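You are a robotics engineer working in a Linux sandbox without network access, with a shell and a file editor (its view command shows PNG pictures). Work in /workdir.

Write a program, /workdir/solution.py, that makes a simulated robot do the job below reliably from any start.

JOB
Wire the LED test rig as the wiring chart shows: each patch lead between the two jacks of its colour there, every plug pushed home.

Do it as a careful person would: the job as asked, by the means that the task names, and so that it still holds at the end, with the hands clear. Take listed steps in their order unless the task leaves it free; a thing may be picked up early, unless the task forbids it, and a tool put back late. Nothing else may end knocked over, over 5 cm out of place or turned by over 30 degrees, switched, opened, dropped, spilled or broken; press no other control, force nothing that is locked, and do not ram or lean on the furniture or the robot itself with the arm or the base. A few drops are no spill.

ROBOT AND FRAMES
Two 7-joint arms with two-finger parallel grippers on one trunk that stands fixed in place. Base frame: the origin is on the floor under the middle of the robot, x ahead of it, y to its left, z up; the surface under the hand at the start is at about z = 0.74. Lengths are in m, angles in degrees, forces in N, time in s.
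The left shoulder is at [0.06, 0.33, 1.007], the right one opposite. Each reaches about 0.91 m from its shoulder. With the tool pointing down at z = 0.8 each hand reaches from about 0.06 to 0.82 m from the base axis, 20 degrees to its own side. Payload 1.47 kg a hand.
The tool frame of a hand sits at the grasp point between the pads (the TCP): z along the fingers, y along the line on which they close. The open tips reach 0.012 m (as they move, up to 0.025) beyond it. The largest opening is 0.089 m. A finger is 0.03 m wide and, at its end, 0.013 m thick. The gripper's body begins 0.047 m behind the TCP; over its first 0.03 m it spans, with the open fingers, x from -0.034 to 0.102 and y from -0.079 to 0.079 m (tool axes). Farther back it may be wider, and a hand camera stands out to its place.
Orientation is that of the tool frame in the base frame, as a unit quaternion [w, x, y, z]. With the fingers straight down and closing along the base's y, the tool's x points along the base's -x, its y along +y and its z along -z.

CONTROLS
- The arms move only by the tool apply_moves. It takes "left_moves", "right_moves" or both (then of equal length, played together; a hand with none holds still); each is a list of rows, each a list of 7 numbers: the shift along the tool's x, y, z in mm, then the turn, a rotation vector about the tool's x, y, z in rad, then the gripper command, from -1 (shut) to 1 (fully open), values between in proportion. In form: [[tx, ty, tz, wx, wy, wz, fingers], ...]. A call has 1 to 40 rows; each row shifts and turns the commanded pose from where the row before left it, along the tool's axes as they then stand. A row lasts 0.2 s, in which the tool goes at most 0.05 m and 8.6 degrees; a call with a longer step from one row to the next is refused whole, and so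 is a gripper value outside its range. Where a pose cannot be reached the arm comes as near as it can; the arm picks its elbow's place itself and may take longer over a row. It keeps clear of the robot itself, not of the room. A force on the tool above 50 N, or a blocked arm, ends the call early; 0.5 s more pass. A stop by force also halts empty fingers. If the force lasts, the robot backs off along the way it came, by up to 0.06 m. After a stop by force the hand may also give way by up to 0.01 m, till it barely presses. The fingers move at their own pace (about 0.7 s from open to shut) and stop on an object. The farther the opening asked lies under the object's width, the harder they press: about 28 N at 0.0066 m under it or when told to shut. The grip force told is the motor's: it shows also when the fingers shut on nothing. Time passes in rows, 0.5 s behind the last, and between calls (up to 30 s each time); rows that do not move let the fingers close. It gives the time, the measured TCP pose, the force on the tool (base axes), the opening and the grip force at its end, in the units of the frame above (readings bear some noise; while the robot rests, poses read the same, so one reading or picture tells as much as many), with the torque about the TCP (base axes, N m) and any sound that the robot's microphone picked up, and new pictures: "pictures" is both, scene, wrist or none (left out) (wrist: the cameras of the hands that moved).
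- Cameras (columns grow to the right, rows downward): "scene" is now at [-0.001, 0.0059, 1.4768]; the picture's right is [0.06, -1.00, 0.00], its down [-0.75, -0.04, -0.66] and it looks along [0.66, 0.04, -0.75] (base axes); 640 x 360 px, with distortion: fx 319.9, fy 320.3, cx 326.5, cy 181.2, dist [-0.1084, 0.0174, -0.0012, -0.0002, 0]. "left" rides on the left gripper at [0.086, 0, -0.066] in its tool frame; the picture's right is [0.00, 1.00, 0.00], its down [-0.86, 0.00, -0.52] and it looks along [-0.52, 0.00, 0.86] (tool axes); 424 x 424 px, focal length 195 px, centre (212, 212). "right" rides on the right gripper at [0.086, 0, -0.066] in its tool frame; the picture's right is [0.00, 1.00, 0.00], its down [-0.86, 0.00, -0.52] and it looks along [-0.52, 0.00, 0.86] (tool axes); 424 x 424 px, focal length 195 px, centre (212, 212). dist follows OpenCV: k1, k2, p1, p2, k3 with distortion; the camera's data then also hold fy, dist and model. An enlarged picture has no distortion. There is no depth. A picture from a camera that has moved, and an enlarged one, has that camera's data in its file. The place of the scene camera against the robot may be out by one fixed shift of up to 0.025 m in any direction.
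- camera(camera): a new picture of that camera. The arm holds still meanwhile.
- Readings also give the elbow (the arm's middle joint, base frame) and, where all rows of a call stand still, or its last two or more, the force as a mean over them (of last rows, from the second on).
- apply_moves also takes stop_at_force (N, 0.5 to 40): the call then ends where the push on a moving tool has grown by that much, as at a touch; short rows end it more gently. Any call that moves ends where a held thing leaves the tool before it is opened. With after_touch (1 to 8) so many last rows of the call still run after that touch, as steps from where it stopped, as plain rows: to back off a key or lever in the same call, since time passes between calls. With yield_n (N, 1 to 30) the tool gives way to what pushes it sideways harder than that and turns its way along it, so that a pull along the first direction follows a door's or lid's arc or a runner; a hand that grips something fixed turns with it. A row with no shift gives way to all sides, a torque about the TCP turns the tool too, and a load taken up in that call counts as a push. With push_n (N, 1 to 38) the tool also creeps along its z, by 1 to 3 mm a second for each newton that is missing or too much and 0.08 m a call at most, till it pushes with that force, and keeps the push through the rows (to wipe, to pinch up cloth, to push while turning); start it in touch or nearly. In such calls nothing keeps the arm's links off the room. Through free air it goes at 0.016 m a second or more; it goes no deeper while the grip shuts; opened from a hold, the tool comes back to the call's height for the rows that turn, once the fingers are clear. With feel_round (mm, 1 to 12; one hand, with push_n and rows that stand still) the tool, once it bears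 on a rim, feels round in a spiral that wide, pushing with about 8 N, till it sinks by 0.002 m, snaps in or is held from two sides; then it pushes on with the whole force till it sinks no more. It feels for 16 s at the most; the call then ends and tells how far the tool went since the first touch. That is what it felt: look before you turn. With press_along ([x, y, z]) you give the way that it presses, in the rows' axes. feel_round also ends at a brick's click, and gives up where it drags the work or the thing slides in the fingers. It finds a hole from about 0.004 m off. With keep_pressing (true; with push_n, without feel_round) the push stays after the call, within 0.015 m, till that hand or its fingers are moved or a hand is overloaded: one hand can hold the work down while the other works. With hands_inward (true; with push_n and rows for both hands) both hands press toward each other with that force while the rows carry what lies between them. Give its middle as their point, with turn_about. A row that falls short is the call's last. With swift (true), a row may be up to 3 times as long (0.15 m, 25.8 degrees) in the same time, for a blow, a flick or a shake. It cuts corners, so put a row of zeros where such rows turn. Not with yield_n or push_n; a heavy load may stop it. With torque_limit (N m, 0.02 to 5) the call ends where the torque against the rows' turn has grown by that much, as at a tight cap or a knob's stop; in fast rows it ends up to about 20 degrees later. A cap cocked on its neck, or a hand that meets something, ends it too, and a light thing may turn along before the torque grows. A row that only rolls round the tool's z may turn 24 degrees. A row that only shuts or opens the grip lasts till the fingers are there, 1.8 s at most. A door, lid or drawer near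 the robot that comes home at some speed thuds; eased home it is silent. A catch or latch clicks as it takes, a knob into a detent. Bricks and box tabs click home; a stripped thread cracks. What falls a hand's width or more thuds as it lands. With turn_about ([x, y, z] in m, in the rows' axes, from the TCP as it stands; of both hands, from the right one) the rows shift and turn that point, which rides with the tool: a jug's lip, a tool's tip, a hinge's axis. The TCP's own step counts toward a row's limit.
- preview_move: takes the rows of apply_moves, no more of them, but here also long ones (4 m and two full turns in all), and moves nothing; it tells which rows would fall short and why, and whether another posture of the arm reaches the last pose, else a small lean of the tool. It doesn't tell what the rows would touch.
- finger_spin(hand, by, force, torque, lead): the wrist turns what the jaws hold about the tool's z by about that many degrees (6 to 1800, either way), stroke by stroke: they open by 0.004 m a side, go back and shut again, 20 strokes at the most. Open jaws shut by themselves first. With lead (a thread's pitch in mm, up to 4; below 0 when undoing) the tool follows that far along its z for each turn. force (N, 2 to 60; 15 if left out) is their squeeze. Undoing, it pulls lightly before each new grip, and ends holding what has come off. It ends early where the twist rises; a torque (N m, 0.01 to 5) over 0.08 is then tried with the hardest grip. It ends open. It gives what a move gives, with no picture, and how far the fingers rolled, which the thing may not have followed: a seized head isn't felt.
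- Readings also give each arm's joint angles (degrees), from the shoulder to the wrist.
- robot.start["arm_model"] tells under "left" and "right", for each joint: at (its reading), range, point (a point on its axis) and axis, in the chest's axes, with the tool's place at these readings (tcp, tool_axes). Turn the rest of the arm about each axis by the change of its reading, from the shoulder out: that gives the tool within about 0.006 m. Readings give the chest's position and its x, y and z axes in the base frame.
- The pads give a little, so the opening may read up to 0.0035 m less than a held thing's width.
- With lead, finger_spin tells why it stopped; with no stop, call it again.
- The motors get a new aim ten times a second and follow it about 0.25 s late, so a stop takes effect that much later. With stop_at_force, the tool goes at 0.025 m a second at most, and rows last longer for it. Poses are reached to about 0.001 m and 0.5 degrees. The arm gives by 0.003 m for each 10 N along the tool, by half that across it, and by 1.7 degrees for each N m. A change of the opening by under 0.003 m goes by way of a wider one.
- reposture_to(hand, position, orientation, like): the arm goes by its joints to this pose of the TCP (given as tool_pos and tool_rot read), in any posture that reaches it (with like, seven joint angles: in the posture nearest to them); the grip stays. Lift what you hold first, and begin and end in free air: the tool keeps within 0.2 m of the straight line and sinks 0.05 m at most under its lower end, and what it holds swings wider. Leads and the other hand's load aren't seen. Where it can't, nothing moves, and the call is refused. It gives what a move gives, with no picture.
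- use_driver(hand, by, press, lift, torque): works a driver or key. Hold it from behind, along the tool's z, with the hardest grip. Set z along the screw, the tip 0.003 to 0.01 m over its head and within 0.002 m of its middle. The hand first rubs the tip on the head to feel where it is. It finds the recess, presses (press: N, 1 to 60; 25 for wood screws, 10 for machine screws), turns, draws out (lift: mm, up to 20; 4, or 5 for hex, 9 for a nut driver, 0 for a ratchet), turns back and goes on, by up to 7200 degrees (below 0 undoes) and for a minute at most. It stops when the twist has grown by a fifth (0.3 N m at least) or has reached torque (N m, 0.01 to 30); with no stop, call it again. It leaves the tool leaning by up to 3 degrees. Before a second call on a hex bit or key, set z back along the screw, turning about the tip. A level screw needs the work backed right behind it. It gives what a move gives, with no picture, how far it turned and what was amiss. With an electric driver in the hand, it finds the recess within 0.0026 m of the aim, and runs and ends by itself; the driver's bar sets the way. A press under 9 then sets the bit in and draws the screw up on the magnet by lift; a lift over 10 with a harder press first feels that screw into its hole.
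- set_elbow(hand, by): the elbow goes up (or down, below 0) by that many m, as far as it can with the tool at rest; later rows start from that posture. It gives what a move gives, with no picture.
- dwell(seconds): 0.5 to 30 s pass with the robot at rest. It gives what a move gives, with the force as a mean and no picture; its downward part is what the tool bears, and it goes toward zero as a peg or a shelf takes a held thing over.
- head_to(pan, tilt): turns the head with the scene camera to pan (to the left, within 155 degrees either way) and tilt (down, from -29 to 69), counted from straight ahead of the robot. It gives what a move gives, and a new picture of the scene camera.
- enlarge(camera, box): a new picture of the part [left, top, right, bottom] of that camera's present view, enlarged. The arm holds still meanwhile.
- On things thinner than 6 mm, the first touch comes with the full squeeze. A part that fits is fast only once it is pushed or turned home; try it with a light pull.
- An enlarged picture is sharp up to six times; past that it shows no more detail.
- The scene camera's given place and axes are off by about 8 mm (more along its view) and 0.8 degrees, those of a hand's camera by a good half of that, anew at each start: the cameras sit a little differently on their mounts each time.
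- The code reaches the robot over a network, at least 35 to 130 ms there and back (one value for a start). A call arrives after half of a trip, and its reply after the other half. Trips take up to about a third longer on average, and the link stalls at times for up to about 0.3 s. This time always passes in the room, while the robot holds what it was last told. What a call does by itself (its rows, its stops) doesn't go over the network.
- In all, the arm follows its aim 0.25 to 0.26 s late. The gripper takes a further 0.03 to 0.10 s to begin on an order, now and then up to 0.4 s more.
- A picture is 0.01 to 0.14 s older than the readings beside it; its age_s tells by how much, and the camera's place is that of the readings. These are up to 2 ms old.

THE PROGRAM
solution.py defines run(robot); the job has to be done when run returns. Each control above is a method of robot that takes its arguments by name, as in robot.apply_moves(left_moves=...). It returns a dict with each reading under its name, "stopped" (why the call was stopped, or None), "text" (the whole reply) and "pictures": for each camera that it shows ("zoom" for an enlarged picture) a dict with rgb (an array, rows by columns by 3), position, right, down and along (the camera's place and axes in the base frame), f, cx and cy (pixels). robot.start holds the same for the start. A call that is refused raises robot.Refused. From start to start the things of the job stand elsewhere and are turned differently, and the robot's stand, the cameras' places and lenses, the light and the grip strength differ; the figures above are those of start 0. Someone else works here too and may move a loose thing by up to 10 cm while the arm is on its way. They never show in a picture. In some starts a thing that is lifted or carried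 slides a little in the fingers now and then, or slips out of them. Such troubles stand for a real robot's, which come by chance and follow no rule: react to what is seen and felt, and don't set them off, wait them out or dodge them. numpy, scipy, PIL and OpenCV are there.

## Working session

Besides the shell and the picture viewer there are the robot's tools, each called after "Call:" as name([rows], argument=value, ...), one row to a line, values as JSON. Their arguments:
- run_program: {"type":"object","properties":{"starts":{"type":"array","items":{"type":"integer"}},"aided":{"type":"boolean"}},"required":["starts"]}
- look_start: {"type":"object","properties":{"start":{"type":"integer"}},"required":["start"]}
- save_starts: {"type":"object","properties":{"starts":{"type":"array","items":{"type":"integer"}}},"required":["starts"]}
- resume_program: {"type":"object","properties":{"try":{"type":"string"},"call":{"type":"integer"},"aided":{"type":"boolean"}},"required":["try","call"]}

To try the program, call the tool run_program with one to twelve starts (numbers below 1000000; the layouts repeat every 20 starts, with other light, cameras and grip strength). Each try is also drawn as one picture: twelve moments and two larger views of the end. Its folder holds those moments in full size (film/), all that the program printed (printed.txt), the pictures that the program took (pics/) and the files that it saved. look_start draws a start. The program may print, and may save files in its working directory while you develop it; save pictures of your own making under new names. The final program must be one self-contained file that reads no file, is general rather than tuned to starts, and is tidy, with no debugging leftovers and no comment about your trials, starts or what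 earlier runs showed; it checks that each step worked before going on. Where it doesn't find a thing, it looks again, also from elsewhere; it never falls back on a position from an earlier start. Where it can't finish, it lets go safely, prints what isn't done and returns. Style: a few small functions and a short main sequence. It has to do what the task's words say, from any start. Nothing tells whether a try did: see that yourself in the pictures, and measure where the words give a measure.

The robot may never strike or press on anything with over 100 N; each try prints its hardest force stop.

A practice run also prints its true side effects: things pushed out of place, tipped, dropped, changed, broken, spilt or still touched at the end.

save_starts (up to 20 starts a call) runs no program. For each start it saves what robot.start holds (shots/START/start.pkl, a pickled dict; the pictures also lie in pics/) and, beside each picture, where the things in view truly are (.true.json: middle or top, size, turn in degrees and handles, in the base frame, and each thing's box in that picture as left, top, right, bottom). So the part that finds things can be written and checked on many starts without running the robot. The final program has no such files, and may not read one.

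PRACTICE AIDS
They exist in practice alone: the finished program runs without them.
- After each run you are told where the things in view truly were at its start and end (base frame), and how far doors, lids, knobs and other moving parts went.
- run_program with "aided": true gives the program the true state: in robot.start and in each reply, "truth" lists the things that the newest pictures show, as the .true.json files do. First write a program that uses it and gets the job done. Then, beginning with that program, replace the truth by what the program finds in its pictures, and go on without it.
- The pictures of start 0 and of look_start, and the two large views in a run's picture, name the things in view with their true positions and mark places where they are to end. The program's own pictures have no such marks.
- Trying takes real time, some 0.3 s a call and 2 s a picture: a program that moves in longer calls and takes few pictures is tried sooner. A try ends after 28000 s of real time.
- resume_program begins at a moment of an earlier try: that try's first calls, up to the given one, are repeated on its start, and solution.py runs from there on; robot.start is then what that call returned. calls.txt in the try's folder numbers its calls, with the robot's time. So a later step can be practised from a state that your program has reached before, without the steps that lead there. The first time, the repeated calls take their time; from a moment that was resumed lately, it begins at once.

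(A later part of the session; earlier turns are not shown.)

```bash
cd /workdir && cat p1_vision.py
```

```text
"""Wire the LED test rig as its wiring chart shows.

The head camera finds the jacks and reads the chart; all cameras are calibrated on the jacks.
A plug is taken from the bench with the hand leaning toward its pin, stood upright by pitching
the hand, checked in the fingers and pushed into its jack till it snaps home. Before each new
plug the bench is searched afresh and the plugs that are already in are checked.
Lengths are in metres and angles in degrees.
"""
import itertools
from collections import namedtuple

import cv2
import numpy as np
from scipy.optimize import least_squares, linear_sum_assignment
from scipy.spatial.transform import Rotation

UP = np.array([0.0, 0.0, 1.0])
BENCH_Z = 0.74

# The rig: four boxes in a row, each with a red jack on the left and a black one on the right.
BOX_PITCH, BOX_HEIGHT, JACK_GAP = 0.116, 0.047, 0.048
JACK_ALONG = np.array([(1.5 - box) * BOX_PITCH + side * JACK_GAP / 2 for box in range(4) for side in (1, -1)])

# A plug: a rounded square body with the pin at one end and a boot for the cable at the other.
BODY_HALF, BODY_ROUND = np.array([0.015, 0.0064, 0.0064]), 0.002
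PIN_LENGTH, LEAD_LENGTH = 0.018, 0.38

# For each colour: its hue, how far the hue may stray, and the least saturation.
COLOURS = {"red": (-3, 14, 0.36), "yellow": (52, 16, 0.33), "green": (140, 30, 0.27), "blue": (226, 11, 0.42)}
ROOM_TINT = np.array([1.04, 1.0, 1.085])

# A plug's pose: the middle of its body, and axes with x toward the pin and z toward the hand.
Plug = namedtuple("Plug", "centre axes")


def unit(vector):
    return vector / np.linalg.norm(vector)


def turn(order, *angles):
    return Rotation.from_euler(order, angles if len(angles) > 1 else angles[0], degrees=True).as_matrix()


def heading(vector):
    return float(np.degrees(np.arctan2(vector[1], vector[0])))


# ---------------------------------------------------------------- pictures

class View:
    """A picture with its camera's pose, corrected by a shift and a turn in the camera's own axes."""

    def __init__(self, picture, fix=np.zeros(6), balance=1.0):
        self.rgb, self.f, self.balance = picture["rgb"], float(picture["f"]), balance
        self.middle = np.array([picture["cx"], picture["cy"]]) - 0.5
        axes = np.column_stack([picture["right"], picture["down"], picture["along"]])
        self.told = np.array(picture["position"], float), Rotation.from_matrix(axes).as_matrix()
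        self.correct(fix)

    def correct(self, fix):
        position, axes = self.told
        self.position = position + axes @ fix[:3]
        self.axes = axes @ Rotation.from_rotvec(fix[3:]).as_matrix()
        return self

    def project(self, points):
        local = (np.asarray(points) - self.position) @ self.axes
        return local[..., :2] / np.maximum(local[..., 2:], 1e-3) * self.f + self.middle

    def pixels_per_metre(self, points):
        return self.f / np.maximum((np.asarray(points) - self.position) @ self.axes[:, 2], 1e-3)

    def on_level(self, pixel, z):
        ray = self.axes @ np.append((np.asarray(pixel) - self.middle) / self.f, 1.0)
        return self.position + ray * (z - self.position[2]) / min(ray[2], -1e-3)

    def shows(self, point, margin=8):
        pixel = self.project(point)
        return bool(np.all(pixel > margin) and np.all(pixel < np.array(self.rgb.shape[1::-1]) - margin))

    def sample(self, points):
        pixels = self.project(points).astype(np.float32)
        return cv2.remap(self.rgb, pixels[..., 0], pixels[..., 1], cv2.INTER_CUBIC)


def white_balance(rgb):
    """The gains that take a camera's colour cast out, from a picture of the mostly grey room."""
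    pixels = rgb[(rgb.min(2) > 30) & (rgb.max(2) < 250)].astype(float)
    return ROOM_TINT / np.median(pixels / pixels[:, 1:2], axis=0)


def colour_mask(view, colour):
    """The pixels of a colour; a channel at its limit is also tried as being brighter than it reads."""
    hue, spread, least = COLOURS[colour]
    mask = np.zeros(view.rgb.shape[:2], np.uint8)
    for boost in (1.0, 1.15):
        rgb = view.rgb * np.where(view.rgb > 250, boost, 1.0) * view.balance / 255
        hsv = cv2.cvtColor(cv2.GaussianBlur(rgb.astype(np.float32), (0, 0), 0.6), cv2.COLOR_RGB2HSV)
        near = np.abs((hsv[..., 0] - hue + 180) % 360 - 180) < spread
        mask |= near & (hsv[..., 1] > least) & (hsv[..., 2] > 0.09)
    return mask


def disc(diameter):
    size = max(1, int(diameter) | 1)
    return cv2.getStructuringElement(cv2.MORPH_ELLIPSE, (size, size))


def blobs(mask):
    """The middle, area, width and height of each patch of a mask."""
    _, _, stats, middles = cv2.connectedComponentsWithStats(mask)
    return [(middle, s[4], s[2], s[3]) for middle, s in zip(middles[1:], stats[1:])]


def level_grid(centre, half, step):
    offsets = np.arange(-half, half + step / 2, step)
    x, y = np.meshgrid(offsets, offsets, indexing="ij")
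    return centre + np.stack([x, y, np.zeros_like(x)], -1)


# ---------------------------------------------------------------- the rig and its chart

def find_ring(view, guess, reach):
    """The middle of the concentric rings near a guessed jack, and how ring-like it is (0 to 1)."""
    step, radius = 0.0005, 19
    points = level_grid(guess, reach + 0.012, step)
    flat = np.sqrt(cv2.GaussianBlur(view.sample(points).astype(np.float32), (0, 0), 1.2))
    along_x, along_y = np.gradient(flat, axis=(0, 1))
    edges = ((along_x + 1j * along_y) ** 2).sum(-1)
    edges /= np.sqrt(np.abs(edges)) + 1e-6
    span = np.arange(-radius, radius + 1)
    spokes = span[:, None] + 1j * span[None, :]
    window = (np.abs(spokes) > 3) & (np.abs(spokes) < radius)
    radial = window * np.exp(2j * np.angle(spokes))

    def gather(field, kernel):
        return cv2.filter2D(field.astype(np.float32), -1, kernel.astype(np.float32))

    score = gather(edges.real, radial.real) + gather(edges.imag, radial.imag)
    score /= gather(np.abs(edges), window) + 0.02 * window.sum()
    inner = score[24:-24, 24:-24]
    i, j = np.add(np.unravel_index(inner.argmax(), inner.shape), 24)
    peaks = [0.5 * (a - c) / min(a - 2 * b + c, -1e-9) for a, b, c in (score[i - 1:i + 2, j], score[i, j - 1:j + 2])]
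    return points[i, j] + step * np.append(np.clip(peaks, -0.5, 0.5), 0), float(score[i, j])


def sight_jacks(view, jacks, reach):
    """The pixel of each jack that is clearly seen near its expected place, by the jack's number."""
    rings = {k: find_ring(view, jack, reach) for k, jack in enumerate(jacks) if view.shows(jack, 15)}
    return {k: view.project(ring) for k, (ring, score) in rings.items() if score > 0.66}


def find_jack_row(view):
    """The eight jacks from left to right, found by their four evenly spaced red rings; or None."""
    spots = []
    for middle, area, _, _ in blobs(colour_mask(view, "red")):
        spot = view.on_level(middle, BENCH_Z + BOX_HEIGHT)
        if 2e-5 < area / view.pixels_per_metre(spot) ** 2 < 3e-4:
            spots.append(spot)
    for left, right in itertools.permutations(spots, 2):
        row = (left - right) / (3 * BOX_PITCH)
        if abs(np.linalg.norm(row) - 1) < 0.06 and row[1] > 0.6:
            jacks = left + np.outer(JACK_ALONG - JACK_ALONG[0], row)
            if all(min(np.linalg.norm(spot - jack) for spot in spots) < 0.006 for jack in jacks[2:6:2]):
                return jacks
    return None


def calibrate(sightings, jacks, jacks_known=False):
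    """A camera's correction and the jacks' places that best explain its (view, pixels) sightings."""
    def place(x):
        return jacks if jacks_known else jacks + x[6:9] + np.outer(JACK_ALONG, x[9:12])

    def errors(x):
        misses = [(view.correct(x[:6]).project(place(x)[list(seen)]) - list(seen.values())).ravel()
                  for view, seen in sightings]
        return np.concatenate(misses + [8 * x])

    fit = least_squares(errors, np.zeros(12), loss="soft_l1", f_scale=0.3, x_scale=1e-3)
    fit = least_squares(errors, fit.x, loss="cauchy", f_scale=0.2, x_scale=1e-3)
    return fit.x[:6], place(fit.x), float(np.percentile(np.abs(fit.fun[:-12]), 75))


def chart_dots(view):
    """The chart's row of eight terminal dots from left to right, each as (pixel, colour); or None."""
    for size in (7, 5, 9, 11, 13):
        dots = []
        for colour in COLOURS:
            solid = cv2.morphologyEx(colour_mask(view, colour), cv2.MORPH_OPEN, disc(size))
            dots += [(middle, colour) for middle, area, width, height in blobs(solid)
                     if max(width, height) < min(3.2 * size, 1.5 * min(width, height)) and area > 0.6 * width * height]
        for (first, _), (last, _) in itertools.combinations(dots, 2):
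            length, (dx, dy) = np.linalg.norm(last - first), unit(last - first + 1e-9)
            row = sorted((dot for dot in dots if abs((dot[0] - first) @ (-dy, dx)) < 0.01 * length), key=lambda d: d[0][0])
            if sorted(colour for _, colour in row) == sorted(2 * list(COLOURS)):
                gaps = np.diff([pixel[0] for pixel, _ in row])
                if gaps.max() < 1.7 * gaps.min():
                    return row
    return None


def paint_between(rgb, pixels):
    """The colour halfway between each pair of pixels, relative to the brightest of them."""
    middles = np.reshape(pixels, (4, 2, 2)).mean(1)
    paints = np.array([np.median(cv2.getRectSubPix(rgb, (5, 5), tuple(map(float, m))), axis=(0, 1)) for m in middles])
    return paints / paints.max()


def read_wiring(chart, rig, jacks):
    """For each colour its two jacks' numbers, or None. Panels and boxes are paired by their paint."""
    dots = chart_dots(chart)
    if dots is None:
        return None
    panels = paint_between(chart.rgb, [pixel for pixel, _ in dots])
    boxes = paint_between(rig.rgb, rig.project(jacks))
    box_of = linear_sum_assignment(np.linalg.norm(panels[:, None] - boxes[None], axis=2))[1]
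    return {colour: [int(2 * box_of[n // 2] + n % 2) for n, dot in enumerate(dots) if dot[1] == colour]
            for colour in COLOURS}


# ---------------------------------------------------------------- plugs in pictures

CORNERS = np.array(list(itertools.product((-1, 1), repeat=3))) * (BODY_HALF - BODY_ROUND)
EDGES = np.array([(a, a + bit) for a in range(8) for bit in (1, 2, 4) if not a & bit])
BOOT = np.array([[-BODY_HALF[0], 0, 0], [-BODY_HALF[0] - 0.01, 0, 0]])
BOOT_RADII = np.array([0.004, 0.002])
FAN = np.array([(np.cos(a), np.sin(a)) for a in np.linspace(0, np.pi, 8, endpoint=False)])


def outside_hull(view, balls, radii, edges, pixels):
    """How many pixels each pixel lies outside the outline of the hull round some balls."""
    middles = view.project(balls)
    sides = (middles[edges[:, 1]] - middles[edges[:, 0]])[:, ::-1] * (1, -1) + 1e-9
    normals = np.vstack([sides / np.linalg.norm(sides, axis=1, keepdims=True), FAN])
    normals = np.vstack([normals, -normals])
    extent = (middles @ normals.T + (radii * view.pixels_per_metre(balls))[:, None]).max(0)
    return (pixels @ normals.T - extent).max(1)


def outside_body(view, plug, pixels):
    """How far each pixel lies outside a plug's body, in metres at the plug."""
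    distance = outside_hull(view, plug.centre + CORNERS @ plug.axes.T, BODY_ROUND, EDGES, pixels)
    return distance / view.pixels_per_metre(plug.centre)


def outside_boot(view, plug, pixels):
    """How far each pixel lies outside the boot and the start of the cable, in metres at the plug."""
    distance = outside_hull(view, plug.centre + BOOT @ plug.axes.T, BOOT_RADII, np.array([(0, 1)]), pixels)
    return distance / view.pixels_per_metre(plug.centre)


def plug_mask(view, colour, near):
    """The mask of a colour, with gleams on a plug near the given point filled in."""
    return cv2.morphologyEx(colour_mask(view, colour), cv2.MORPH_CLOSE, disc(0.002 * view.pixels_per_metre(near)))


def outline(view, mask, plug, within):
    """Points on the edge of a mask near the outline of a plug's body, leaving out the boot and cable."""
    contours = cv2.findContours(mask, cv2.RETR_LIST, cv2.CHAIN_APPROX_NONE)[0]
    points = np.vstack([np.zeros((0, 2))] + [c[:, 0] for c in contours if len(c) > 12])
    points = points[np.all((points > 0) & (points < np.array(mask.shape[::-1]) - 1), axis=1)]
    points = points[(np.abs(outside_body(view, plug, points)) < within) & (outside_boot(view, plug, points) > 0.001)]
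    return points[::1 + len(points) // 250]


def fit_plug(shots, guess, leeway):
    """The plug whose outline best matches the (view, mask) shots.

    leeway: how far it may shift along (m) and turn about (degrees) each axis of the guess."""
    scale = np.concatenate([leeway[:3], np.radians(leeway[3:])])

    def moved(x):
        change = x * scale
        return Plug(guess.centre + guess.axes @ change[:3], guess.axes @ Rotation.from_rotvec(change[3:]).as_matrix())

    def errors(x, outlines, tolerance):
        misses = [(outside_body(view, moved(x), points) + 0.5 / view.pixels_per_metre(guess.centre)) / tolerance
                  for (view, _), points in zip(shots, outlines)]
        return np.concatenate([np.sign(m) * np.sqrt(np.log1p(m ** 2) * 40 / max(len(m), 40)) for m in misses] + [x])

    x = np.zeros(6)
    for tolerance in (0.002, 0.001, 0.0004):
        outlines = [outline(view, mask, moved(x), 4 * tolerance) for view, mask in shots]
        x = least_squares(errors, x, args=(outlines, tolerance), max_nfev=12, ftol=1e-3).x
    return moved(x)


def fit_either_way(shots, guess, leeway):
    """The better fit of a plug as guessed and with its ends swapped, and its worst match."""
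    fits = [fit_plug(shots, Plug(guess.centre, guess.axes @ turn("z", flip)), leeway) for flip in (0, 180)]
    scores = [[match(view, mask, plug) for view, mask in shots] for plug in fits]
    best = int(np.argmax(np.sum(scores, axis=1)))
    return fits[best], min(scores[best])


def match(view, mask, plug):
    """How well a mask fills the plug's outline and leaves its surroundings empty (1 at best)."""
    reach = 0.03 * view.pixels_per_metre(plug.centre)
    span = np.linspace(-reach, reach, 60)
    pixels = np.rint(view.project(plug.centre) + np.stack(np.meshgrid(span, span), -1).reshape(-1, 2)).astype(int)
    pixels = pixels[np.all((pixels >= 0) & (pixels < mask.shape[::-1]), axis=1)]
    distance = np.minimum(outside_body(view, plug, pixels), outside_boot(view, plug, pixels))
    coloured = mask[pixels[:, 1], pixels[:, 0]]
    inside, around = coloured[distance < -0.0005], coloured[(distance > 0.001) & (distance < 0.004)]
    return float(inside.mean() - around.mean()) if len(inside) > 20 and len(around) > 20 else 0.0


def clutter(view, mask, plug):
    """The share of a ring round a plug that has its colour; a cable alone covers a twentieth."""
    ring = plug.centre + 0.03 * np.array([turn("z", yaw)[:, 0] for yaw in range(0, 360, 5)])
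    pixels = view.project(ring[None]).astype(np.float32)
    return float(cv2.remap(mask, pixels[..., 0], pixels[..., 1], cv2.INTER_NEAREST).mean())


def plugs_in(view, colour, resting_place):
    """The lying plugs of a colour in a view, as (score, plug); resting_place tells where one could be."""
    middle = view.on_level(np.array(view.rgb.shape[1::-1]) / 2, BENCH_Z)
    mask, found = plug_mask(view, colour, middle), []
    for pixel, area, _, _ in blobs(cv2.morphologyEx(mask, cv2.MORPH_OPEN, disc(0.007 * view.pixels_per_metre(middle)))):
        centre = resting_place(view, pixel)
        if centre is None or not 1.2e-4 < area / view.pixels_per_metre(centre) ** 2 < 9e-4:
            continue
        guess = max((Plug(centre, turn("z", yaw)) for yaw in range(0, 360, 15)), key=lambda p: match(view, mask, p))
        plug, score = fit_either_way([(view, mask)], guess, (0.01, 0.01, 0.0003, 1, 1, 30))
        found.append((score - 2 * max(0.0, clutter(view, mask, plug) - 0.06), plug))
    return sorted((item for item in found if item[0] > 0.5), key=lambda item: -item[0])


def held_ends(view, colour, plug):
    """The picture rows where a plug between the fingers begins and ends, or None.

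    The far end lies in shade, so it is found as the first sharp edge past the well-lit part."""
    column, mm = view.project(plug.centre)[0], view.pixels_per_metre(plug.centre) / 1000

    def band(picture, left, right):
        return picture[:, int(column + left * mm):int(column + right * mm) + 1]

    mask = cv2.morphologyEx(colour_mask(view, colour), cv2.MORPH_CLOSE, disc(5 * mm))
    shoulders = np.minimum(band(mask, -5.3, -4.3).mean(1), band(mask, 4.3, 5.3).mean(1)) > 0.5
    runs = np.flatnonzero(np.diff(np.pad(shoulders, 1))).reshape(-1, 2)
    top, lit = max(runs, key=np.ptp, default=(0, 0))
    if lit - top < 3 * mm:
        return None
    lit = top + np.argmax(np.append(band(mask, -3.5, 3.5)[top:].mean(1), 0) < 0.3)
    shades = cv2.GaussianBlur(np.log(band(view.rgb, -3.5, 3.5) + 10.0), (0, 0), 0.2 * mm)
    first = max(0, int(lit - 1.5 * mm))
    steps = np.linalg.norm(np.median(np.gradient(shades, axis=0), axis=1), axis=1)[first:int(lit + 9 * mm)]
    rise = np.argmax(steps > 0.5 * steps.max())
    return np.array([top - 0.5, first + rise + np.argmax(steps[rise:rise + int(mm)])])


def fit_held(view, ends, guess):
    """A held plug, slid and turned between the fingers so that it begins and ends in the given rows."""
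    def moved(x):
        return Plug(guess.centre + guess.axes @ (0.001 * x[0], 0, 0.003 * x[1]), guess.axes @ turn("y", 3 * x[2]))

    def errors(x):
        corners = moved(x).centre + CORNERS @ moved(x).axes.T
        rows, scale = view.project(corners)[:, 1], view.pixels_per_metre(corners)
        misses = np.array([(rows - BODY_ROUND * scale).min(), (rows + BODY_ROUND * scale).max()]) - ends
        return np.append(misses / (0.0002 * scale.mean()), x)

    return moved(least_squares(errors, np.zeros(3)).x)
```

```bash
cd /workdir && cat p2_robot.py
```

```text
# ---------------------------------------------------------------- the robot

LEAN, STEEPEST = 25.0, 71.0
FULL_OPENING, PLUG_OPENING = 0.089, 0.022
PARK_JOINTS = [0, -25, 0, 135, 0, 70, -100]
ROUNDS = 40
LYING = BODY_HALF[2] - BOX_HEIGHT

# Offsets of a pin's tip from its jack (back, left, up): where it waits, and where it feels for the hole.
BEFORE_JACK = (-0.07, 0.0, 0.02)
DABS = 0.0018 * np.array([(0, 0), (1, 0), (-1, 0), (0, 1), (0, -1), (2, 0), (-2, 0)])

# The hand in the tool's axes, in slices of (z, least x, greatest x, half width) from the fingertips to the wrist.
FINGER_END, FINGER_HALF = 0.025, 0.015
HAND_SLICES = ((0.025, -0.015, 0.015, 0.018), (0.018, -0.015, 0.015, 0.025), (-0.02, -0.015, 0.015, 0.047),
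               (-0.042, -0.015, 0.015, 0.088), (-0.05, -0.035, 0.075, 0.02), (-0.065, 0.075, 0.102, 0.015),
               (-0.15, -0.05, 0.05, 0.05), (-0.25, -0.05, 0.05, 0.05))
HAND_OUTLINE = np.array([(x, y, z) for z, least, most, half in HAND_SLICES
                         for x in np.linspace(least, most, 7) for y in np.linspace(-half, half, 13)])

# A hand's pose: at yaw 0 and pitch 0 the fingers point down with the camera ahead; pitch raises them forward.
Pose = namedtuple("Pose", "position yaw pitch")


class Setback(Exception):
    """A step did not work out."""


def attitude(yaw, pitch):
    return turn("ZY", yaw, -pitch) @ np.diag([1.0, -1.0, -1.0])


def raised(pose, height):
    return pose._replace(position=pose.position + height * UP)


class Rig:
    """The row of jacks and which of them are filled, with axes toward the back, the left and up."""

    def __init__(self, jacks):
        self.jacks, self.centre, self.filled = jacks, jacks.mean(0), set()
        self.yaw = heading(jacks[0] - jacks[-1]) - 90
        self.axes = turn("z", self.yaw)

    def local(self, points):
        return (points - self.centre) @ self.axes

    def point(self, offsets):
        return self.centre + np.asarray(offsets) @ self.axes.T

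    def region(self, back, left, up):
        return self.point(list(itertools.product(back, left, up)))

    def standing(self, number, lift=0.0):
        """A plug as it stands in a jack."""
        return Plug(self.jacks[number] + (BODY_HALF[0] + 0.0005 + lift) * UP, self.axes @ turn("y", 90))

    def resting_place(self, view, pixel):
        """Where a loose plug seen at this pixel would lie, on a box or on the bench; or None."""
        for plug in map(self.standing, self.filled):
            if np.linalg.norm(view.project(plug.centre) - pixel) < 0.008 * view.pixels_per_metre(plug.centre):
                return None
        on_box = view.on_level(pixel, self.centre[2] + BODY_HALF[2])
        back, left, _ = self.local(on_box)
        if -0.02 < back < 0.08 and abs(left) < 2 * BOX_PITCH:
            return on_box
        on_bench = view.on_level(pixel, self.centre[2] + LYING)
        back, left, _ = self.local(on_bench)
        return on_bench if -0.3 < back < 0.15 and abs(left) < 0.38 else None

    def intrusion(self, pose):
        """How deep a hand in this pose would reach into the chart, the trays, a plugged plug or the boxes."""
        back, left, up = self.local(pose.position + HAND_OUTLINE @ attitude(pose.yaw, pose.pitch).T).T
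        to_plug = np.min([np.hypot(back, left - JACK_ALONG[n]) for n in self.filled] + [np.ones_like(up)], axis=0)
        zones = [back > 0.16, left > 0.285, to_plug < 0.012, (abs(back - 0.03) < 0.051) & (abs(left) < 0.226)]
        return float(np.max(np.select(zones, [0.25, 0.03, 0.045, 0.0], -BOX_HEIGHT) - up))

    def clear_above(self, pose, height):
        """The pose raised by a height, or by more if the hand would not be clear there."""
        return raised(pose, max(height, self.intrusion(pose) + 0.008))


def zoom(robot, camera, whole, points):
    """An enlarged picture of the given points; whole is the camera's present view."""
    pixels, size = whole.project(points), np.array(whole.rgb.shape[1::-1])
    low, high = np.clip(pixels.min(0), 0, size - 40), np.clip(pixels.max(0), 0, size)
    box = [int(v) for v in (*low, *np.maximum(high, low + 40))]
    return robot.enlarge(camera=camera, box=box)["pictures"]["zoom"]


class Head:
    def __init__(self, robot):
        self.robot, self.fix, self.whole = robot, np.zeros(6), None
        self.balance = white_balance(robot.start["pictures"]["scene"]["rgb"])

    def face(self, pan, tilt):
        self.whole = View(self.robot.head_to(pan=pan, tilt=tilt)["pictures"]["scene"], self.fix)

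    def look(self, points):
        return View(zoom(self.robot, "scene", self.whole.correct(self.fix), points), self.fix, self.balance)


class Hand:
    def __init__(self, robot, name):
        self.robot, self.name, self.side = robot, name, 1 if name == "left" else -1
        self.reply, self.opening, self.fix = robot.start, PLUG_OPENING, np.zeros(6)
        self.lens = View(robot.start["pictures"][name])
        self.balance = white_balance(self.lens.rgb)
        self.mount = self.axes.T @ (self.lens.position - self.position), self.axes.T @ self.lens.axes

    @property
    def position(self):
        return np.array(self.reply[self.name + "_tool_pos"])

    @property
    def axes(self):
        w, x, y, z = self.reply[self.name + "_tool_rot"]
        return Rotation.from_quat([x, y, z, w]).as_matrix()

    @property
    def pose(self):
        yaw = self.wrap(heading(self.axes[:, 1]) + 90)
        forward, _, up = turn("z", -yaw) @ self.axes[:, 2]
        return Pose(self.position, yaw, float(np.degrees(np.arctan2(forward, -up))))

    @property
    def holding(self):
        return self.opening == 0 and 0.010 < self.reply[self.name + "_gripper_width"] < 0.015

    def wrap(self, yaw):
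        """The yaw counted the way round that this wrist can turn."""
        least = -180 - 30 * self.side
        return (yaw - least) % 360 + least

    def rows(self, goals, step, swing=7.5):
        """The rows that lead from the measured pose through the goals."""
        rows, start, position, axes = [], self.pose, self.position, self.axes
        for goal in goals:
            sweep = np.hypot(goal.yaw - start.yaw, goal.pitch - start.pitch)
            count = int(max(np.linalg.norm(goal.position - start.position) / step, sweep / swing)) + 1
            for share in np.arange(1, count + 1) / count:
                there = Pose(*(a + share * (b - a) for a, b in zip(start, goal)))
                spin = Rotation.from_matrix(axes.T @ attitude(there.yaw, there.pitch)).as_rotvec()
                spin *= min(1.0, np.radians(swing + 1) / (np.linalg.norm(spin) + 1e-9))
                rows.append([*(1000 * axes.T @ (there.position - position)), *spin])
                position, axes = there.position, axes @ Rotation.from_rotvec(spin).as_matrix()
            start = goal
        return rows

    def moves(self, rows):
        fingers = 2 * self.opening / FULL_OPENING - 1
        return {self.name + "_moves": [[float(v) for v in row] + [fingers] for row in rows]}

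    def reaches(self, *goals):
        return "fall short" not in self.robot.preview_move(**self.moves(self.rows(goals, 0.3, 25)))["text"]

    def play(self, rows, **options):
        """Run the rows; tell whether they ran to their end."""
        for first in range(0, len(rows), 40):
            self.reply = self.robot.apply_moves(**self.moves(rows[first:first + 40]), **options)
            if self.reply["stopped"]:
                return False
        return True

    def glide(self, *goals, step=0.035, **options):
        return self.play(self.rows(goals, step) + [[0] * 6] * 2, **options)

    def go(self, *goals, within=0.01, step=0.035):
        """Move through the goals and make sure of having arrived."""
        goal = goals[-1]
        for _ in range(4):
            if not self.glide(*goals, step=step):
                raise Setback(f"the {self.name} hand was stopped on its way")
            miss = goal.position - self.position
            if np.linalg.norm(miss) < within:
                return
            goals = [goal._replace(position=self.position + 0.75 * miss)]
        if np.linalg.norm(miss) > max(within, 0.003):
            raise Setback(f"the {self.name} hand did not get where it was sent")

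    def grip(self, opening):
        self.opening = opening
        self.play([[0] * 6] * 3)

    def park(self):
        """Go up and aside, out of the head camera's view, into a known posture."""
        home, here = Pose(np.array([0.38, 0.42 * self.side, 1.02]), -90.0 * self.side, 0.0), self.pose
        if np.linalg.norm(here.position - home.position) < 0.01:
            return
        if here.position[2] < 0.96:
            above = raised(here, 0.96 - here.position[2])
            self.glide(above, Pose((above.position + home.position) / 2, here.yaw, here.pitch / 3), step=0.025)
        x, y, z, w = Rotation.from_matrix(attitude(home.yaw, home.pitch)).as_quat()
        for height in (0.04, 0.08, 0.12):
            try:
                self.reply = self.robot.reposture_to(hand=self.name, position=home.position.tolist(),
                                                     orientation=[w, x, y, z], like=PARK_JOINTS)
                return
            except self.robot.Refused:
                self.glide(raised(home, height))

    def let_go(self):
        if self.opening != PLUG_OPENING:
            self.grip(PLUG_OPENING)
        if self.position[2] < 0.9:
            self.glide(self.pose._replace(position=self.position - 0.09 * self.axes[:, 2]), step=0.02)
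        self.park()

    def aimed_at(self, target, distance, yaw, pitch):
        """The pose in which the hand's camera looks straight at a target from a distance."""
        offset, axes = self.mount
        return Pose(target - attitude(yaw, pitch) @ (offset + distance * axes[:, 2]), yaw, pitch)

    def look(self, centre=None, reach=0.04):
        """The hand camera's whole view, or an enlarged one round a point, placed by the tool's reading."""
        offset, axes = self.mount
        self.lens.told = self.position + self.axes @ offset, self.axes @ axes
        self.lens.correct(self.fix)
        if centre is None:
            picture = self.robot.camera(camera=self.name)["pictures"][self.name]
        else:
            corners = centre + reach * np.array([[-1, -1, 0], [1, 1, 0]]) @ self.lens.axes.T
            picture = zoom(self.robot, self.name, self.lens, corners)
        return View(dict(picture, position=self.lens.told[0]), self.fix, self.balance)


def nearer_first(hands, point):
    return sorted(hands, key=lambda hand: -hand.side * point[1])


def views_of(head, hands, region, pitch):
    """Views of a region for as long as more are asked for: by the head, then by each hand."""
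    yield head.look(region)
    reach = min(0.24, np.ptp(region, axis=0).max())
    for hand, (shift, yaw) in itertools.product(nearer_first(hands, region.mean(0)), ((0.4, -40), (-0.2, -15))):
        target = region.mean(0) + (0, shift * reach * hand.side, 0)
        hand.glide(hand.aimed_at(target, 0.36, yaw * hand.side, pitch))
        view = hand.look(target, reach)
        hand.park()
        yield view


def first_found(findings, what):
    for finding in findings:
        if finding is not None:
            return finding
    raise Setback(f"{what} was not found")


# ---------------------------------------------------------------- getting to know the rig

def learn_rig(hand, rough):
    """Look at the jacks from several sides; this fixes both their places and the camera's seat."""
    for distance in (0.24, 0.22, 0.26):
        views = []
        for yaw, pitch, along in ((-135, 20, 0.1), (-90, 25, 0.1), (-80, -15, 0.12), (-45, 40, 0.08), (0, 55, 0.1), (-20, 45, 0.0)):
            target = rough.point((-0.05 if yaw < -60 else 0, along * hand.side, 0))
            hand.glide(hand.aimed_at(target, distance, rough.yaw + yaw * hand.side, pitch))
            views.append(hand.look())
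        hand.park()
        jacks = next((row for row in map(find_jack_row, views[::-1]) if row is not None), rough.jacks)
        for reach in (0.02, 0.005):
            sightings = [(view, seen) for view in views if (seen := sight_jacks(view, jacks, reach))]
            fix, jacks, miss = calibrate(sightings, jacks)
        NOTE("learned", info=(hand.name, np.round(fix * 1000, 1), np.round(jacks.mean(0) * 1000, 1), round(miss, 2), [len(s[1]) for s in sightings]), fix=fix, jacks=jacks)
        if miss < 0.3 and sum(len(seen) >= 3 for _, seen in sightings) >= 5:
            hand.fix = fix
            return Rig(jacks)
    raise Setback(f"the {hand.name} hand's camera did not see the jacks well enough")


def survey(head, hands):
    """Find the rig, calibrate all cameras on it and read the chart."""
    head.face(-3, 48)
    bench = np.array(list(itertools.product((0.45, 0.85), (-0.45, 0.35), (BENCH_Z,))))
    rough = Rig(first_found(map(find_jack_row, views_of(head, hands, bench, 40)), "the rig"))
    left = learn_rig(hands[0], rough)
    rig = Rig((left.jacks + learn_rig(hands[1], left).jacks) / 2)
    head.face(heading(rig.centre), 48)
    boxes = head.look(rough.region((-0.03, 0.09), (-0.26, 0.26), (0,)))
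    seen = sight_jacks(boxes, rough.jacks, 0.012)
    if len(seen) >= 5:
        head.fix = calibrate([(boxes, seen)], rig.jacks, jacks_known=True)[0]
    charts = views_of(head, hands, rig.region((0.12, 0.26), (-0.3, 0.3), (0.02, 0.24)), 75)
    return rig, first_found((read_wiring(chart, boxes.correct(head.fix), rig.jacks) for chart in charts), "the chart")
```

```bash
cd /workdir && cat p3_job.py
```

```text
# ---------------------------------------------------------------- choosing what to do

# One plug to be plugged: the jack's number, where the lead's other end is, and the other loose plugs.
Job = namedtuple("Job", "colour plug number other_end neighbours")


class Grasp(namedtuple("Grasp", "hand flip pitch")):
    """A way of taking a lying plug: at flip 0 the hand's camera is over the cable, at 180 over the pin."""

    def pose(self, plug):
        pin = plug.axes[:, 0]
        yaw = self.hand.wrap(heading(-pin) + self.flip)
        tips = plug.centre - 0.001 * pin + (0.0015 - BODY_HALF[2] + FINGER_HALF * abs(np.sin(np.radians(self.pitch)))) * UP
        return Pose(tips - FINGER_END * attitude(yaw, self.pitch)[:, 2], yaw, self.pitch)


def in_hand(plug, position, axes):
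    """A plug's pose in the tool's axes, once the fingers have centred it."""
    centre, pin = axes.T @ (plug.centre - position) * (1, 0, 1), unit(axes.T @ plug.axes[:, 0] * (1, 0, 1))
    return Plug(centre, np.column_stack([pin, (0, 1, 0), np.cross(pin, (0, 1, 0))]))


def pin_tip(plug):
    return plug.centre + (BODY_HALF[0] + PIN_LENGTH) * plug.axes[:, 0]


def upright_pitch(held):
    return float(np.degrees(np.arctan2(-held.axes[0, 0], held.axes[2, 0])))


def at_jack(hand, rig, number, held, offset):
    """The pose in which the held plug stands upright with its pin's tip at an offset from a jack."""
    jack = rig.jacks[number]
    yaw = rig.yaw + float(np.clip(0.4 * heading(jack - (0.06, 0.33 * hand.side, 0)), -15, 15))
    pitch = min(upright_pitch(held), STEEPEST)
    return Pose(jack + rig.axes @ offset - attitude(yaw, pitch) @ pin_tip(held), yaw, pitch)


def loose_plugs(head, hands, rig, free, thorough):
    """The loose plugs of each colour that has free jacks; the hands look too if any is missing or in doubt."""
    found = {colour: [] for colour in free}
    for count, view in enumerate(views_of(head, hands, rig.region((-0.28, 0.1), (-0.32, 0.32), (-BOX_HEIGHT,)), 31)):
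        NOTE("scan", view=view, home=sorted(rig.filled))
        for colour, jacks in free.items():
            best = []
            for score, plug in sorted(found[colour] + plugs_in(view, colour, rig.resting_place), key=lambda item: -item[0]):
                if all(np.linalg.norm((plug.centre - other.centre)[:2]) > 0.025 for _, other in best):
                    best.append((score, plug))
            found[colour] = best[:len(jacks)]
        if (count >= 3 or not thorough) and all(sum(score > 0.75 for score, _ in found[c]) == len(free[c]) for c in free):
            break
    return {colour: [plug for _, plug in plugs] for colour, plugs in found.items()}


def next_colour(rig, free, loose, tries):
    """A half-plugged lead, else the lead nearest the rig; leads that keep failing wait."""
    def urgency(colour):
        return tries[colour] // 8, len(free[colour]), -max((rig.local(p.centre)[0] for p in loose[colour]), default=-1)

    return min(free, key=urgency)


def next_job(rig, colour, pair, loose, other_end_first):
    """The plug of a lead to take next; of two loose ends, the one that leaves the cable more slack."""
    plugs, free = sorted(loose[colour], key=lambda p: -rig.local(p.centre)[1]), sorted(set(pair) - rig.filled)
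    if not plugs:
        raise Setback(f"no loose {colour} plug was found")
    if len(plugs) == 2:
        choices = [(plugs[i], free[i], plugs[1 - i].centre) for i in (0, 1)]
        choices.sort(key=lambda choice: np.linalg.norm(rig.jacks[choice[1]] - choice[2]), reverse=other_end_first)
        plug, number, other_end = choices[0]
    else:
        plug, number = plugs[0], min(free, key=lambda n: np.linalg.norm(rig.jacks[n] - plugs[0].centre))
        other_end = rig.jacks[sum(pair) - number]
    return Job(colour, plug, number, other_end, [p for others in loose.values() for p in others if p is not plug])


def free_spot(rig, near, other_end, neighbours):
    """A plug lying in front of the rig near a point, clear of its neighbours and within its cable's reach."""
    def cost(spot):
        offset = rig.local(spot) - rig.local(other_end)
        room = min([np.linalg.norm(spot - p.centre) for p in neighbours] + [0.05])
        strain = max(0.0, np.linalg.norm(offset[:2]) - 0.25) + max(0.0, 0.1 - abs(offset[1]))
        return np.linalg.norm(spot - near) - 5 * room + 10 * strain

    spot = min(rig.region(np.arange(-0.19, -0.095, 0.01), np.arange(-0.2, 0.205, 0.01), (LYING,)), key=cost)
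    return Plug(spot, rig.axes @ turn("z", 90 if rig.local(spot)[1] > rig.local(other_end)[1] else -90))


def cable_bend(job, grasp, yaw):
    """How far round the fingers the cable is bent once the hand has taken the plug and turned to a yaw."""
    lying = (heading(-job.plug.axes[:, 0]) - heading(job.other_end - job.plug.centre) + 180) % 360 - 180
    return abs(lying + yaw - grasp.pose(job.plug).yaw)


def plans(hands, rig, job, spot):
    """Grasps to try in turn, each with whether it serves for plugging in or only for moving the plug to the spot."""
    plug = job.plug
    hands = nearer_first(hands, plug.centre + 0.33 * plug.axes[:, 0])
    for grasp in (Grasp(hand, 0, -LEAN) for hand in hands):
        pose = grasp.pose(plug)
        held = in_hand(plug, pose.position, attitude(pose.yaw, pose.pitch))
        way = [at_jack(grasp.hand, rig, job.number, held, offset) for offset in (BEFORE_JACK, -PIN_LENGTH * UP)]
        clear = rig.local(plug.centre)[0] < -0.04 and rig.intrusion(pose) < 0.007
        if clear and cable_bend(job, grasp, way[0].yaw) < 150 and grasp.hand.reaches(pose, *way):
            yield grasp, True
            break

    def cost(grasp):
        intrusion = max(0.0, rig.intrusion(grasp.pose(plug)), rig.intrusion(grasp.pose(spot)))
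        return round(intrusion, 3) + (0.02 if cable_bend(job, grasp, grasp.pose(spot).yaw) > 150 else 0)

    for grasp in sorted((Grasp(*choice) for choice in itertools.product(hands, (0, 180), (0, -LEAN, LEAN))), key=cost):
        if cost(grasp) < 0.025 and grasp.hand.reaches(grasp.pose(plug), grasp.pose(spot)):
            yield grasp, False


# ---------------------------------------------------------------- handling one plug

def examine(grasp, rig, colour, plug):
    """Find a lying plug exactly, by a look from above and one from the pose before the grasp."""
    hand = grasp.hand
    for _ in range(3):
        over = hand.aimed_at(plug.centre, 0.2, grasp.pose(plug).yaw, 10)
        hand.go(raised(over, 0.09), over)
        top = hand.look(plug.centre, 0.09)
        seen = [p for _, p in plugs_in(top, colour, rig.resting_place)]
        if not seen:
            break
        plug = min(seen, key=lambda p: np.linalg.norm(p.centre - plug.centre))
        hand.go(rig.clear_above(Grasp(hand, 0, -LEAN).pose(Plug(plug.centre, turn("z", over.yaw + 180))), 0.06))
        shots = [(view, plug_mask(view, colour, plug.centre)) for view in (top, hand.look(plug.centre))]
        for leeway, enough in (((0.01, 0.01, 0.01, 30, 1, 20), 0.82), ((0.02, 0.02, 0.03, 30, 25, 30), 0.55)):
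            fitted, score = fit_either_way(shots, plug, leeway)
            NOTE("examined", colour=colour, plug=fitted, views=[s[0] for s in shots], info=round(score, 2))
            if score > enough:
                return fitted
    raise Setback(f"the {colour} plug was not where it had been seen")


def close_on(hand, rig, pose):
    """Go down to a pose as far as is free and shut the fingers; tell by how much the hand stayed above it."""
    hand.go(rig.clear_above(pose, 0.018), within=0.0008)
    hand.glide(pose, step=0.004, stop_at_force=5)
    NOTE("down", err=hand.position - pose.position)
    height = hand.position[2] - pose.position[2]
    hand.grip(0.0)
    return height


def pick(grasp, rig, colour, plug):
    """Take a plug by its body; return its pose in the tool's axes, or None."""
    hand, aside = grasp.hand, -0.014 * rig.axes[:, 0]
    if close_on(hand, rig, grasp.pose(plug)) > 0.002 and hand.holding and -0.08 < rig.local(plug.centre)[0] < -0.04:
        # The hand rests on a box: draw the plug out from there and take it deeper.
        hand.go(raised(hand.pose._replace(position=hand.position + aside), 0.001), step=0.005)
        hand.grip(PLUG_OPENING)
        hand.go(raised(hand.pose, 0.05), step=0.02)
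        plug = examine(grasp, rig, colour, plug._replace(centre=plug.centre + aside))
        close_on(hand, rig, grasp.pose(plug))
    return in_hand(plug, hand.position, hand.axes) if hand.holding else None


def put_down(hand, pose):
    clear = raised(hand.pose, 0.025)
    hand.glide(clear, step=0.004)
    hand.glide(raised(pose, max(0.05, clear.position[2] - pose.position[2])), raised(pose, 0.025), step=0.02)
    hand.glide(pose, step=0.003, stop_at_force=3)


def check_hold(hand, colour, held):
    """Where the plug now sits between the fingers, or None if it can't be plugged in from there."""
    guess = Plug(hand.position + hand.axes @ held.centre, hand.axes @ held.axes)
    view = hand.look(guess.centre, 0.03)
    NOTE("hold", held=held, view=view)
    ends = held_ends(view, colour, guess)
    if ends is None:
        return None
    held = in_hand(fit_held(view, ends, guess), hand.position, hand.axes)
    NOTE("refit", held=held, info=(np.round(1000 * held.centre, 1), round(upright_pitch(held), 1)))
    return held if 50 < upright_pitch(held) < STEEPEST + 4 and held.centre[2] < FINGER_END + 0.006 else None


def push_home(hand, rig, number, held):
    """Push the pin down its jack; tell whether it snapped in or bottomed at its full depth."""
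    ran = hand.glide(at_jack(hand, rig, number, held, -(PIN_LENGTH + 0.013) * UP), step=0.0015, stop_at_force=16)
    depth = (rig.jacks[number] - hand.position - hand.axes @ pin_tip(held))[2]
    NOTE("entered", tip=hand.position + hand.axes @ pin_tip(held) - rig.jacks[number])
    return hand.holding and ("snap" in hand.reply["text"] or (not ran and abs(depth - PIN_LENGTH) < 0.002))


def find_hole(hand, rig, number, held):
    """Dab the pin lightly on the jack, at its middle and then round it, till it sinks in."""
    hand.go(at_jack(hand, rig, number, held, 0.015 * UP), step=0.015)
    for back, left in DABS:
        hand.go(at_jack(hand, rig, number, held, (back, left, 0.006)), step=0.003, within=0.0005)
        hand.glide(at_jack(hand, rig, number, held, (back, left, -0.008)), step=0.0008, stop_at_force=5)
        NOTE("dab", tip=hand.position + hand.axes @ pin_tip(held) - rig.jacks[number])
        if not hand.holding or (rig.jacks[number] - hand.position - hand.axes @ pin_tip(held))[2] > 0.003:
            return hand.holding
    return False


def plug_in(hand, rig, job, held):
    """Carry the held plug to its jack, push it home and release it."""
    for _ in range(2):
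        hand.go(at_jack(hand, rig, job.number, held, BEFORE_JACK), step=0.02)
        held = check_hold(hand, job.colour, held) if hand.holding else None
        if held is None:
            raise Setback(f"the {job.colour} plug slipped in the fingers")
        if find_hole(hand, rig, job.number, held) and push_home(hand, rig, job.number, held):
            rig.filled.add(job.number)
            hand.grip(PLUG_OPENING)
            return
        hand.go(at_jack(hand, rig, job.number, held, (0, 0, BEFORE_JACK[2])), step=0.004)
    raise Setback(f"the {job.colour} plug did not go in")


def carry(grasp, direct, rig, job, held, spot):
    """Plug the held plug in, or else lay it down at the spot, where it is easier to take."""
    hand = grasp.hand
    try:
        hand.go(raised(hand.pose, 0.05), step=0.02)
        if direct:
            plug_in(hand, rig, job, held)
    finally:
        if hand.holding:
            put_down(hand, grasp.pose(spot))


def do_job(hands, rig, job):
    """Take the job's plug and carry it; plan anew if it lies otherwise than thought or is not caught."""
    missed = []
    for _ in range(3):
        spot = free_spot(rig, job.plug.centre, job.other_end, job.neighbours)
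        grasp, direct = first_found((plan for plan in plans(hands, rig, job, spot) if plan not in missed), "a grasp")
        NOTE("event", info=(grasp.hand.name, grasp.flip, grasp.pitch, round(rig.intrusion(grasp.pose(job.plug)), 3), np.round(1000 * rig.local(job.plug.centre)), round(heading(job.plug.axes[:, 0])), np.round(1000 * rig.local(spot.centre)))) if not direct else None
        thought, job = job.plug, job._replace(plug=examine(grasp, rig, job.colour, job.plug))
        if np.linalg.norm(job.plug.centre - thought.centre) < 0.015 and job.plug.axes[:, 0] @ thought.axes[:, 0] > 0.9:
            held = pick(grasp, rig, job.colour, job.plug)
            if held is not None:
                return carry(grasp, direct, rig, job, held, spot)
            missed.append((grasp, direct))
        NOTE("event", info=("replan", len(missed), np.round(1000 * (job.plug.centre - thought.centre)), np.round(job.plug.axes[:, 0], 2)))
        grasp.hand.let_go()
    raise Setback(f"the {job.colour} plug could not be taken")


# ---------------------------------------------------------------- plugs that are in

def looks_home(view, rig, colour, number):
    mask = plug_mask(view, colour, rig.jacks[number])
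    score, lift = max((match(view, mask, rig.standing(number, lift)), lift) for lift in np.arange(-0.004, 0.016, 0.001))
    NOTE("home", info=(colour, number, round(score, 2), round(lift * 1000))) if not (score > 0.72 and lift < 0.0035) else None
    return score > 0.72 and lift < 0.0035


def doubtful_jack(head, hands, rig, wiring, trusted):
    """A filled jack in which no camera sees the plug standing at its full depth, or None."""
    overview = head.look(rig.region((-0.03, 0.05), (-0.24, 0.24), (0, 0.05)))
    for colour, pair in wiring.items():
        for number in rig.filled.intersection(pair) - trusted:
            closer = views_of(head, hands, rig.region((-0.03, 0.03), JACK_ALONG[number] + (-0.03, 0.03), (0, 0.04)), 80)
            if not any(looks_home(view, rig, colour, number) for view in itertools.chain([overview], closer)):
                return number
    return None


def take_standing(hands, rig, number):
    """Shut the nearer hand on the plug in a jack, which then no longer counts as filled; return the grasp."""
    grasp, lying = Grasp(nearer_first(hands, rig.jacks[number])[0], 0, -LEAN), Plug(np.zeros(3), np.eye(3))
    hand, pose = grasp.hand, grasp.pose(lying)
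    held = in_hand(lying, pose.position, attitude(pose.yaw, pose.pitch))
    front = at_jack(hand, rig, number, held, (BEFORE_JACK[0], 0, -0.008))
    hand.go(raised(front, 0.1), front)
    hand.glide(at_jack(hand, rig, number, held, (0, 0, -0.008)), step=0.005, stop_at_force=6)
    hand.grip(0.0)
    rig.filled.remove(number)
    if not hand.holding:
        raise Setback("a plug was no longer in its jack")
    return grasp


def press_again(hands, rig, number):
    """Take the plug in a jack and push it down till it bottoms."""
    hand = take_standing(hands, rig, number).hand
    if not hand.glide(raised(hand.pose, -0.028), step=0.0015, stop_at_force=16):
        rig.filled.add(number)


def start_over(hands, rig, number, neighbours):
    """Pull out the one plugged end of a lead, lift the whole lead clear and lay it out on the bench."""
    grasp = take_standing(hands, rig, number)
    hand, landing = grasp.hand, rig.point((-0.1, -0.1 * grasp.hand.side, LYING))
    spot = free_spot(rig, rig.point((-0.1, 0.2 * hand.side, LYING)), landing, neighbours)
    arc = [grasp.pose(spot._replace(centre=landing + np.sin(a) * (spot.centre - landing) + np.cos(a) * LEAD_LENGTH * UP))
           for a in np.radians((0, 25, 50, 75))]
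    hand.glide(raised(hand.pose, 0.04), step=0.003)
    if hand.glide(raised(hand.pose, 0.2), raised(arc[0], 0.07), step=0.01, stop_at_force=15):
        hand.glide(*arc, step=0.01)
    put_down(hand, grasp.pose(spot))


# ---------------------------------------------------------------- the job

def advance(head, hands, rig, wiring, tries, stalled):
    """Take the next step with one lead; stalled counts the steps in a row that brought nothing."""
    free = {colour: set(pair) - rig.filled for colour, pair in wiring.items() if set(pair) - rig.filled}
    loose = loose_plugs(head, hands, rig, free, thorough=stalled % 4 == 2)
    colour = next_colour(rig, free, loose, tries)
    plugged = rig.filled.intersection(wiring[colour])
    tries[colour] += 1
    if plugged and stalled % 4 == 3:
        NOTE("event", info=("start over", colour))
        start_over(hands, rig, min(plugged), [plug for other in loose if other != colour for plug in loose[other]])
    else:
        job = next_job(rig, colour, wiring[colour], loose, other_end_first=stalled % 4 == 3)
        NOTE("job", colour=job.colour, plug=job.plug, number=job.number, info=(job.colour, job.number))
        do_job(hands, rig, job)


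def wire(head, hands, rig, wiring):
    """Plug in one plug after the other, and keep checking those that are in."""
    tries, pressed, stalled = dict.fromkeys(wiring, 0), set(), 0
    for _ in range(ROUNDS):
        before = set(rig.filled)
        try:
            if (doubt := doubtful_jack(head, hands, rig, wiring, pressed)) is not None:
                NOTE("event", info=("doubt", doubt))
                pressed.add(doubt)
                press_again(hands, rig, doubt)
            elif len(rig.filled) < len(rig.jacks):
                advance(head, hands, rig, wiring, tries, stalled)
                stalled += 1
            else:
                return
        except (Setback, head.robot.Refused) as setback:
            NOTE("setback", info=str(setback))
            print(f"Trying again: {setback}.")
            stalled += 1
        if rig.filled != before:
            pressed, stalled = set(), 0
        for hand in hands:
            hand.let_go()


def run(robot):
    head, hands = Head(robot), [Hand(robot, "left"), Hand(robot, "right")]
    for hand in hands:
        hand.park()
    try:
        rig, wiring = survey(head, hands)
    except (Setback, robot.Refused) as setback:
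        print(f"Nothing is wired: {setback}.")
        return
    wire(head, hands, rig, wiring)
    undone = [colour for colour, pair in wiring.items() if set(pair) - rig.filled]
    print(f"Not fully plugged in: {', '.join(undone)}." if undone else "All four leads are plugged in.")
```

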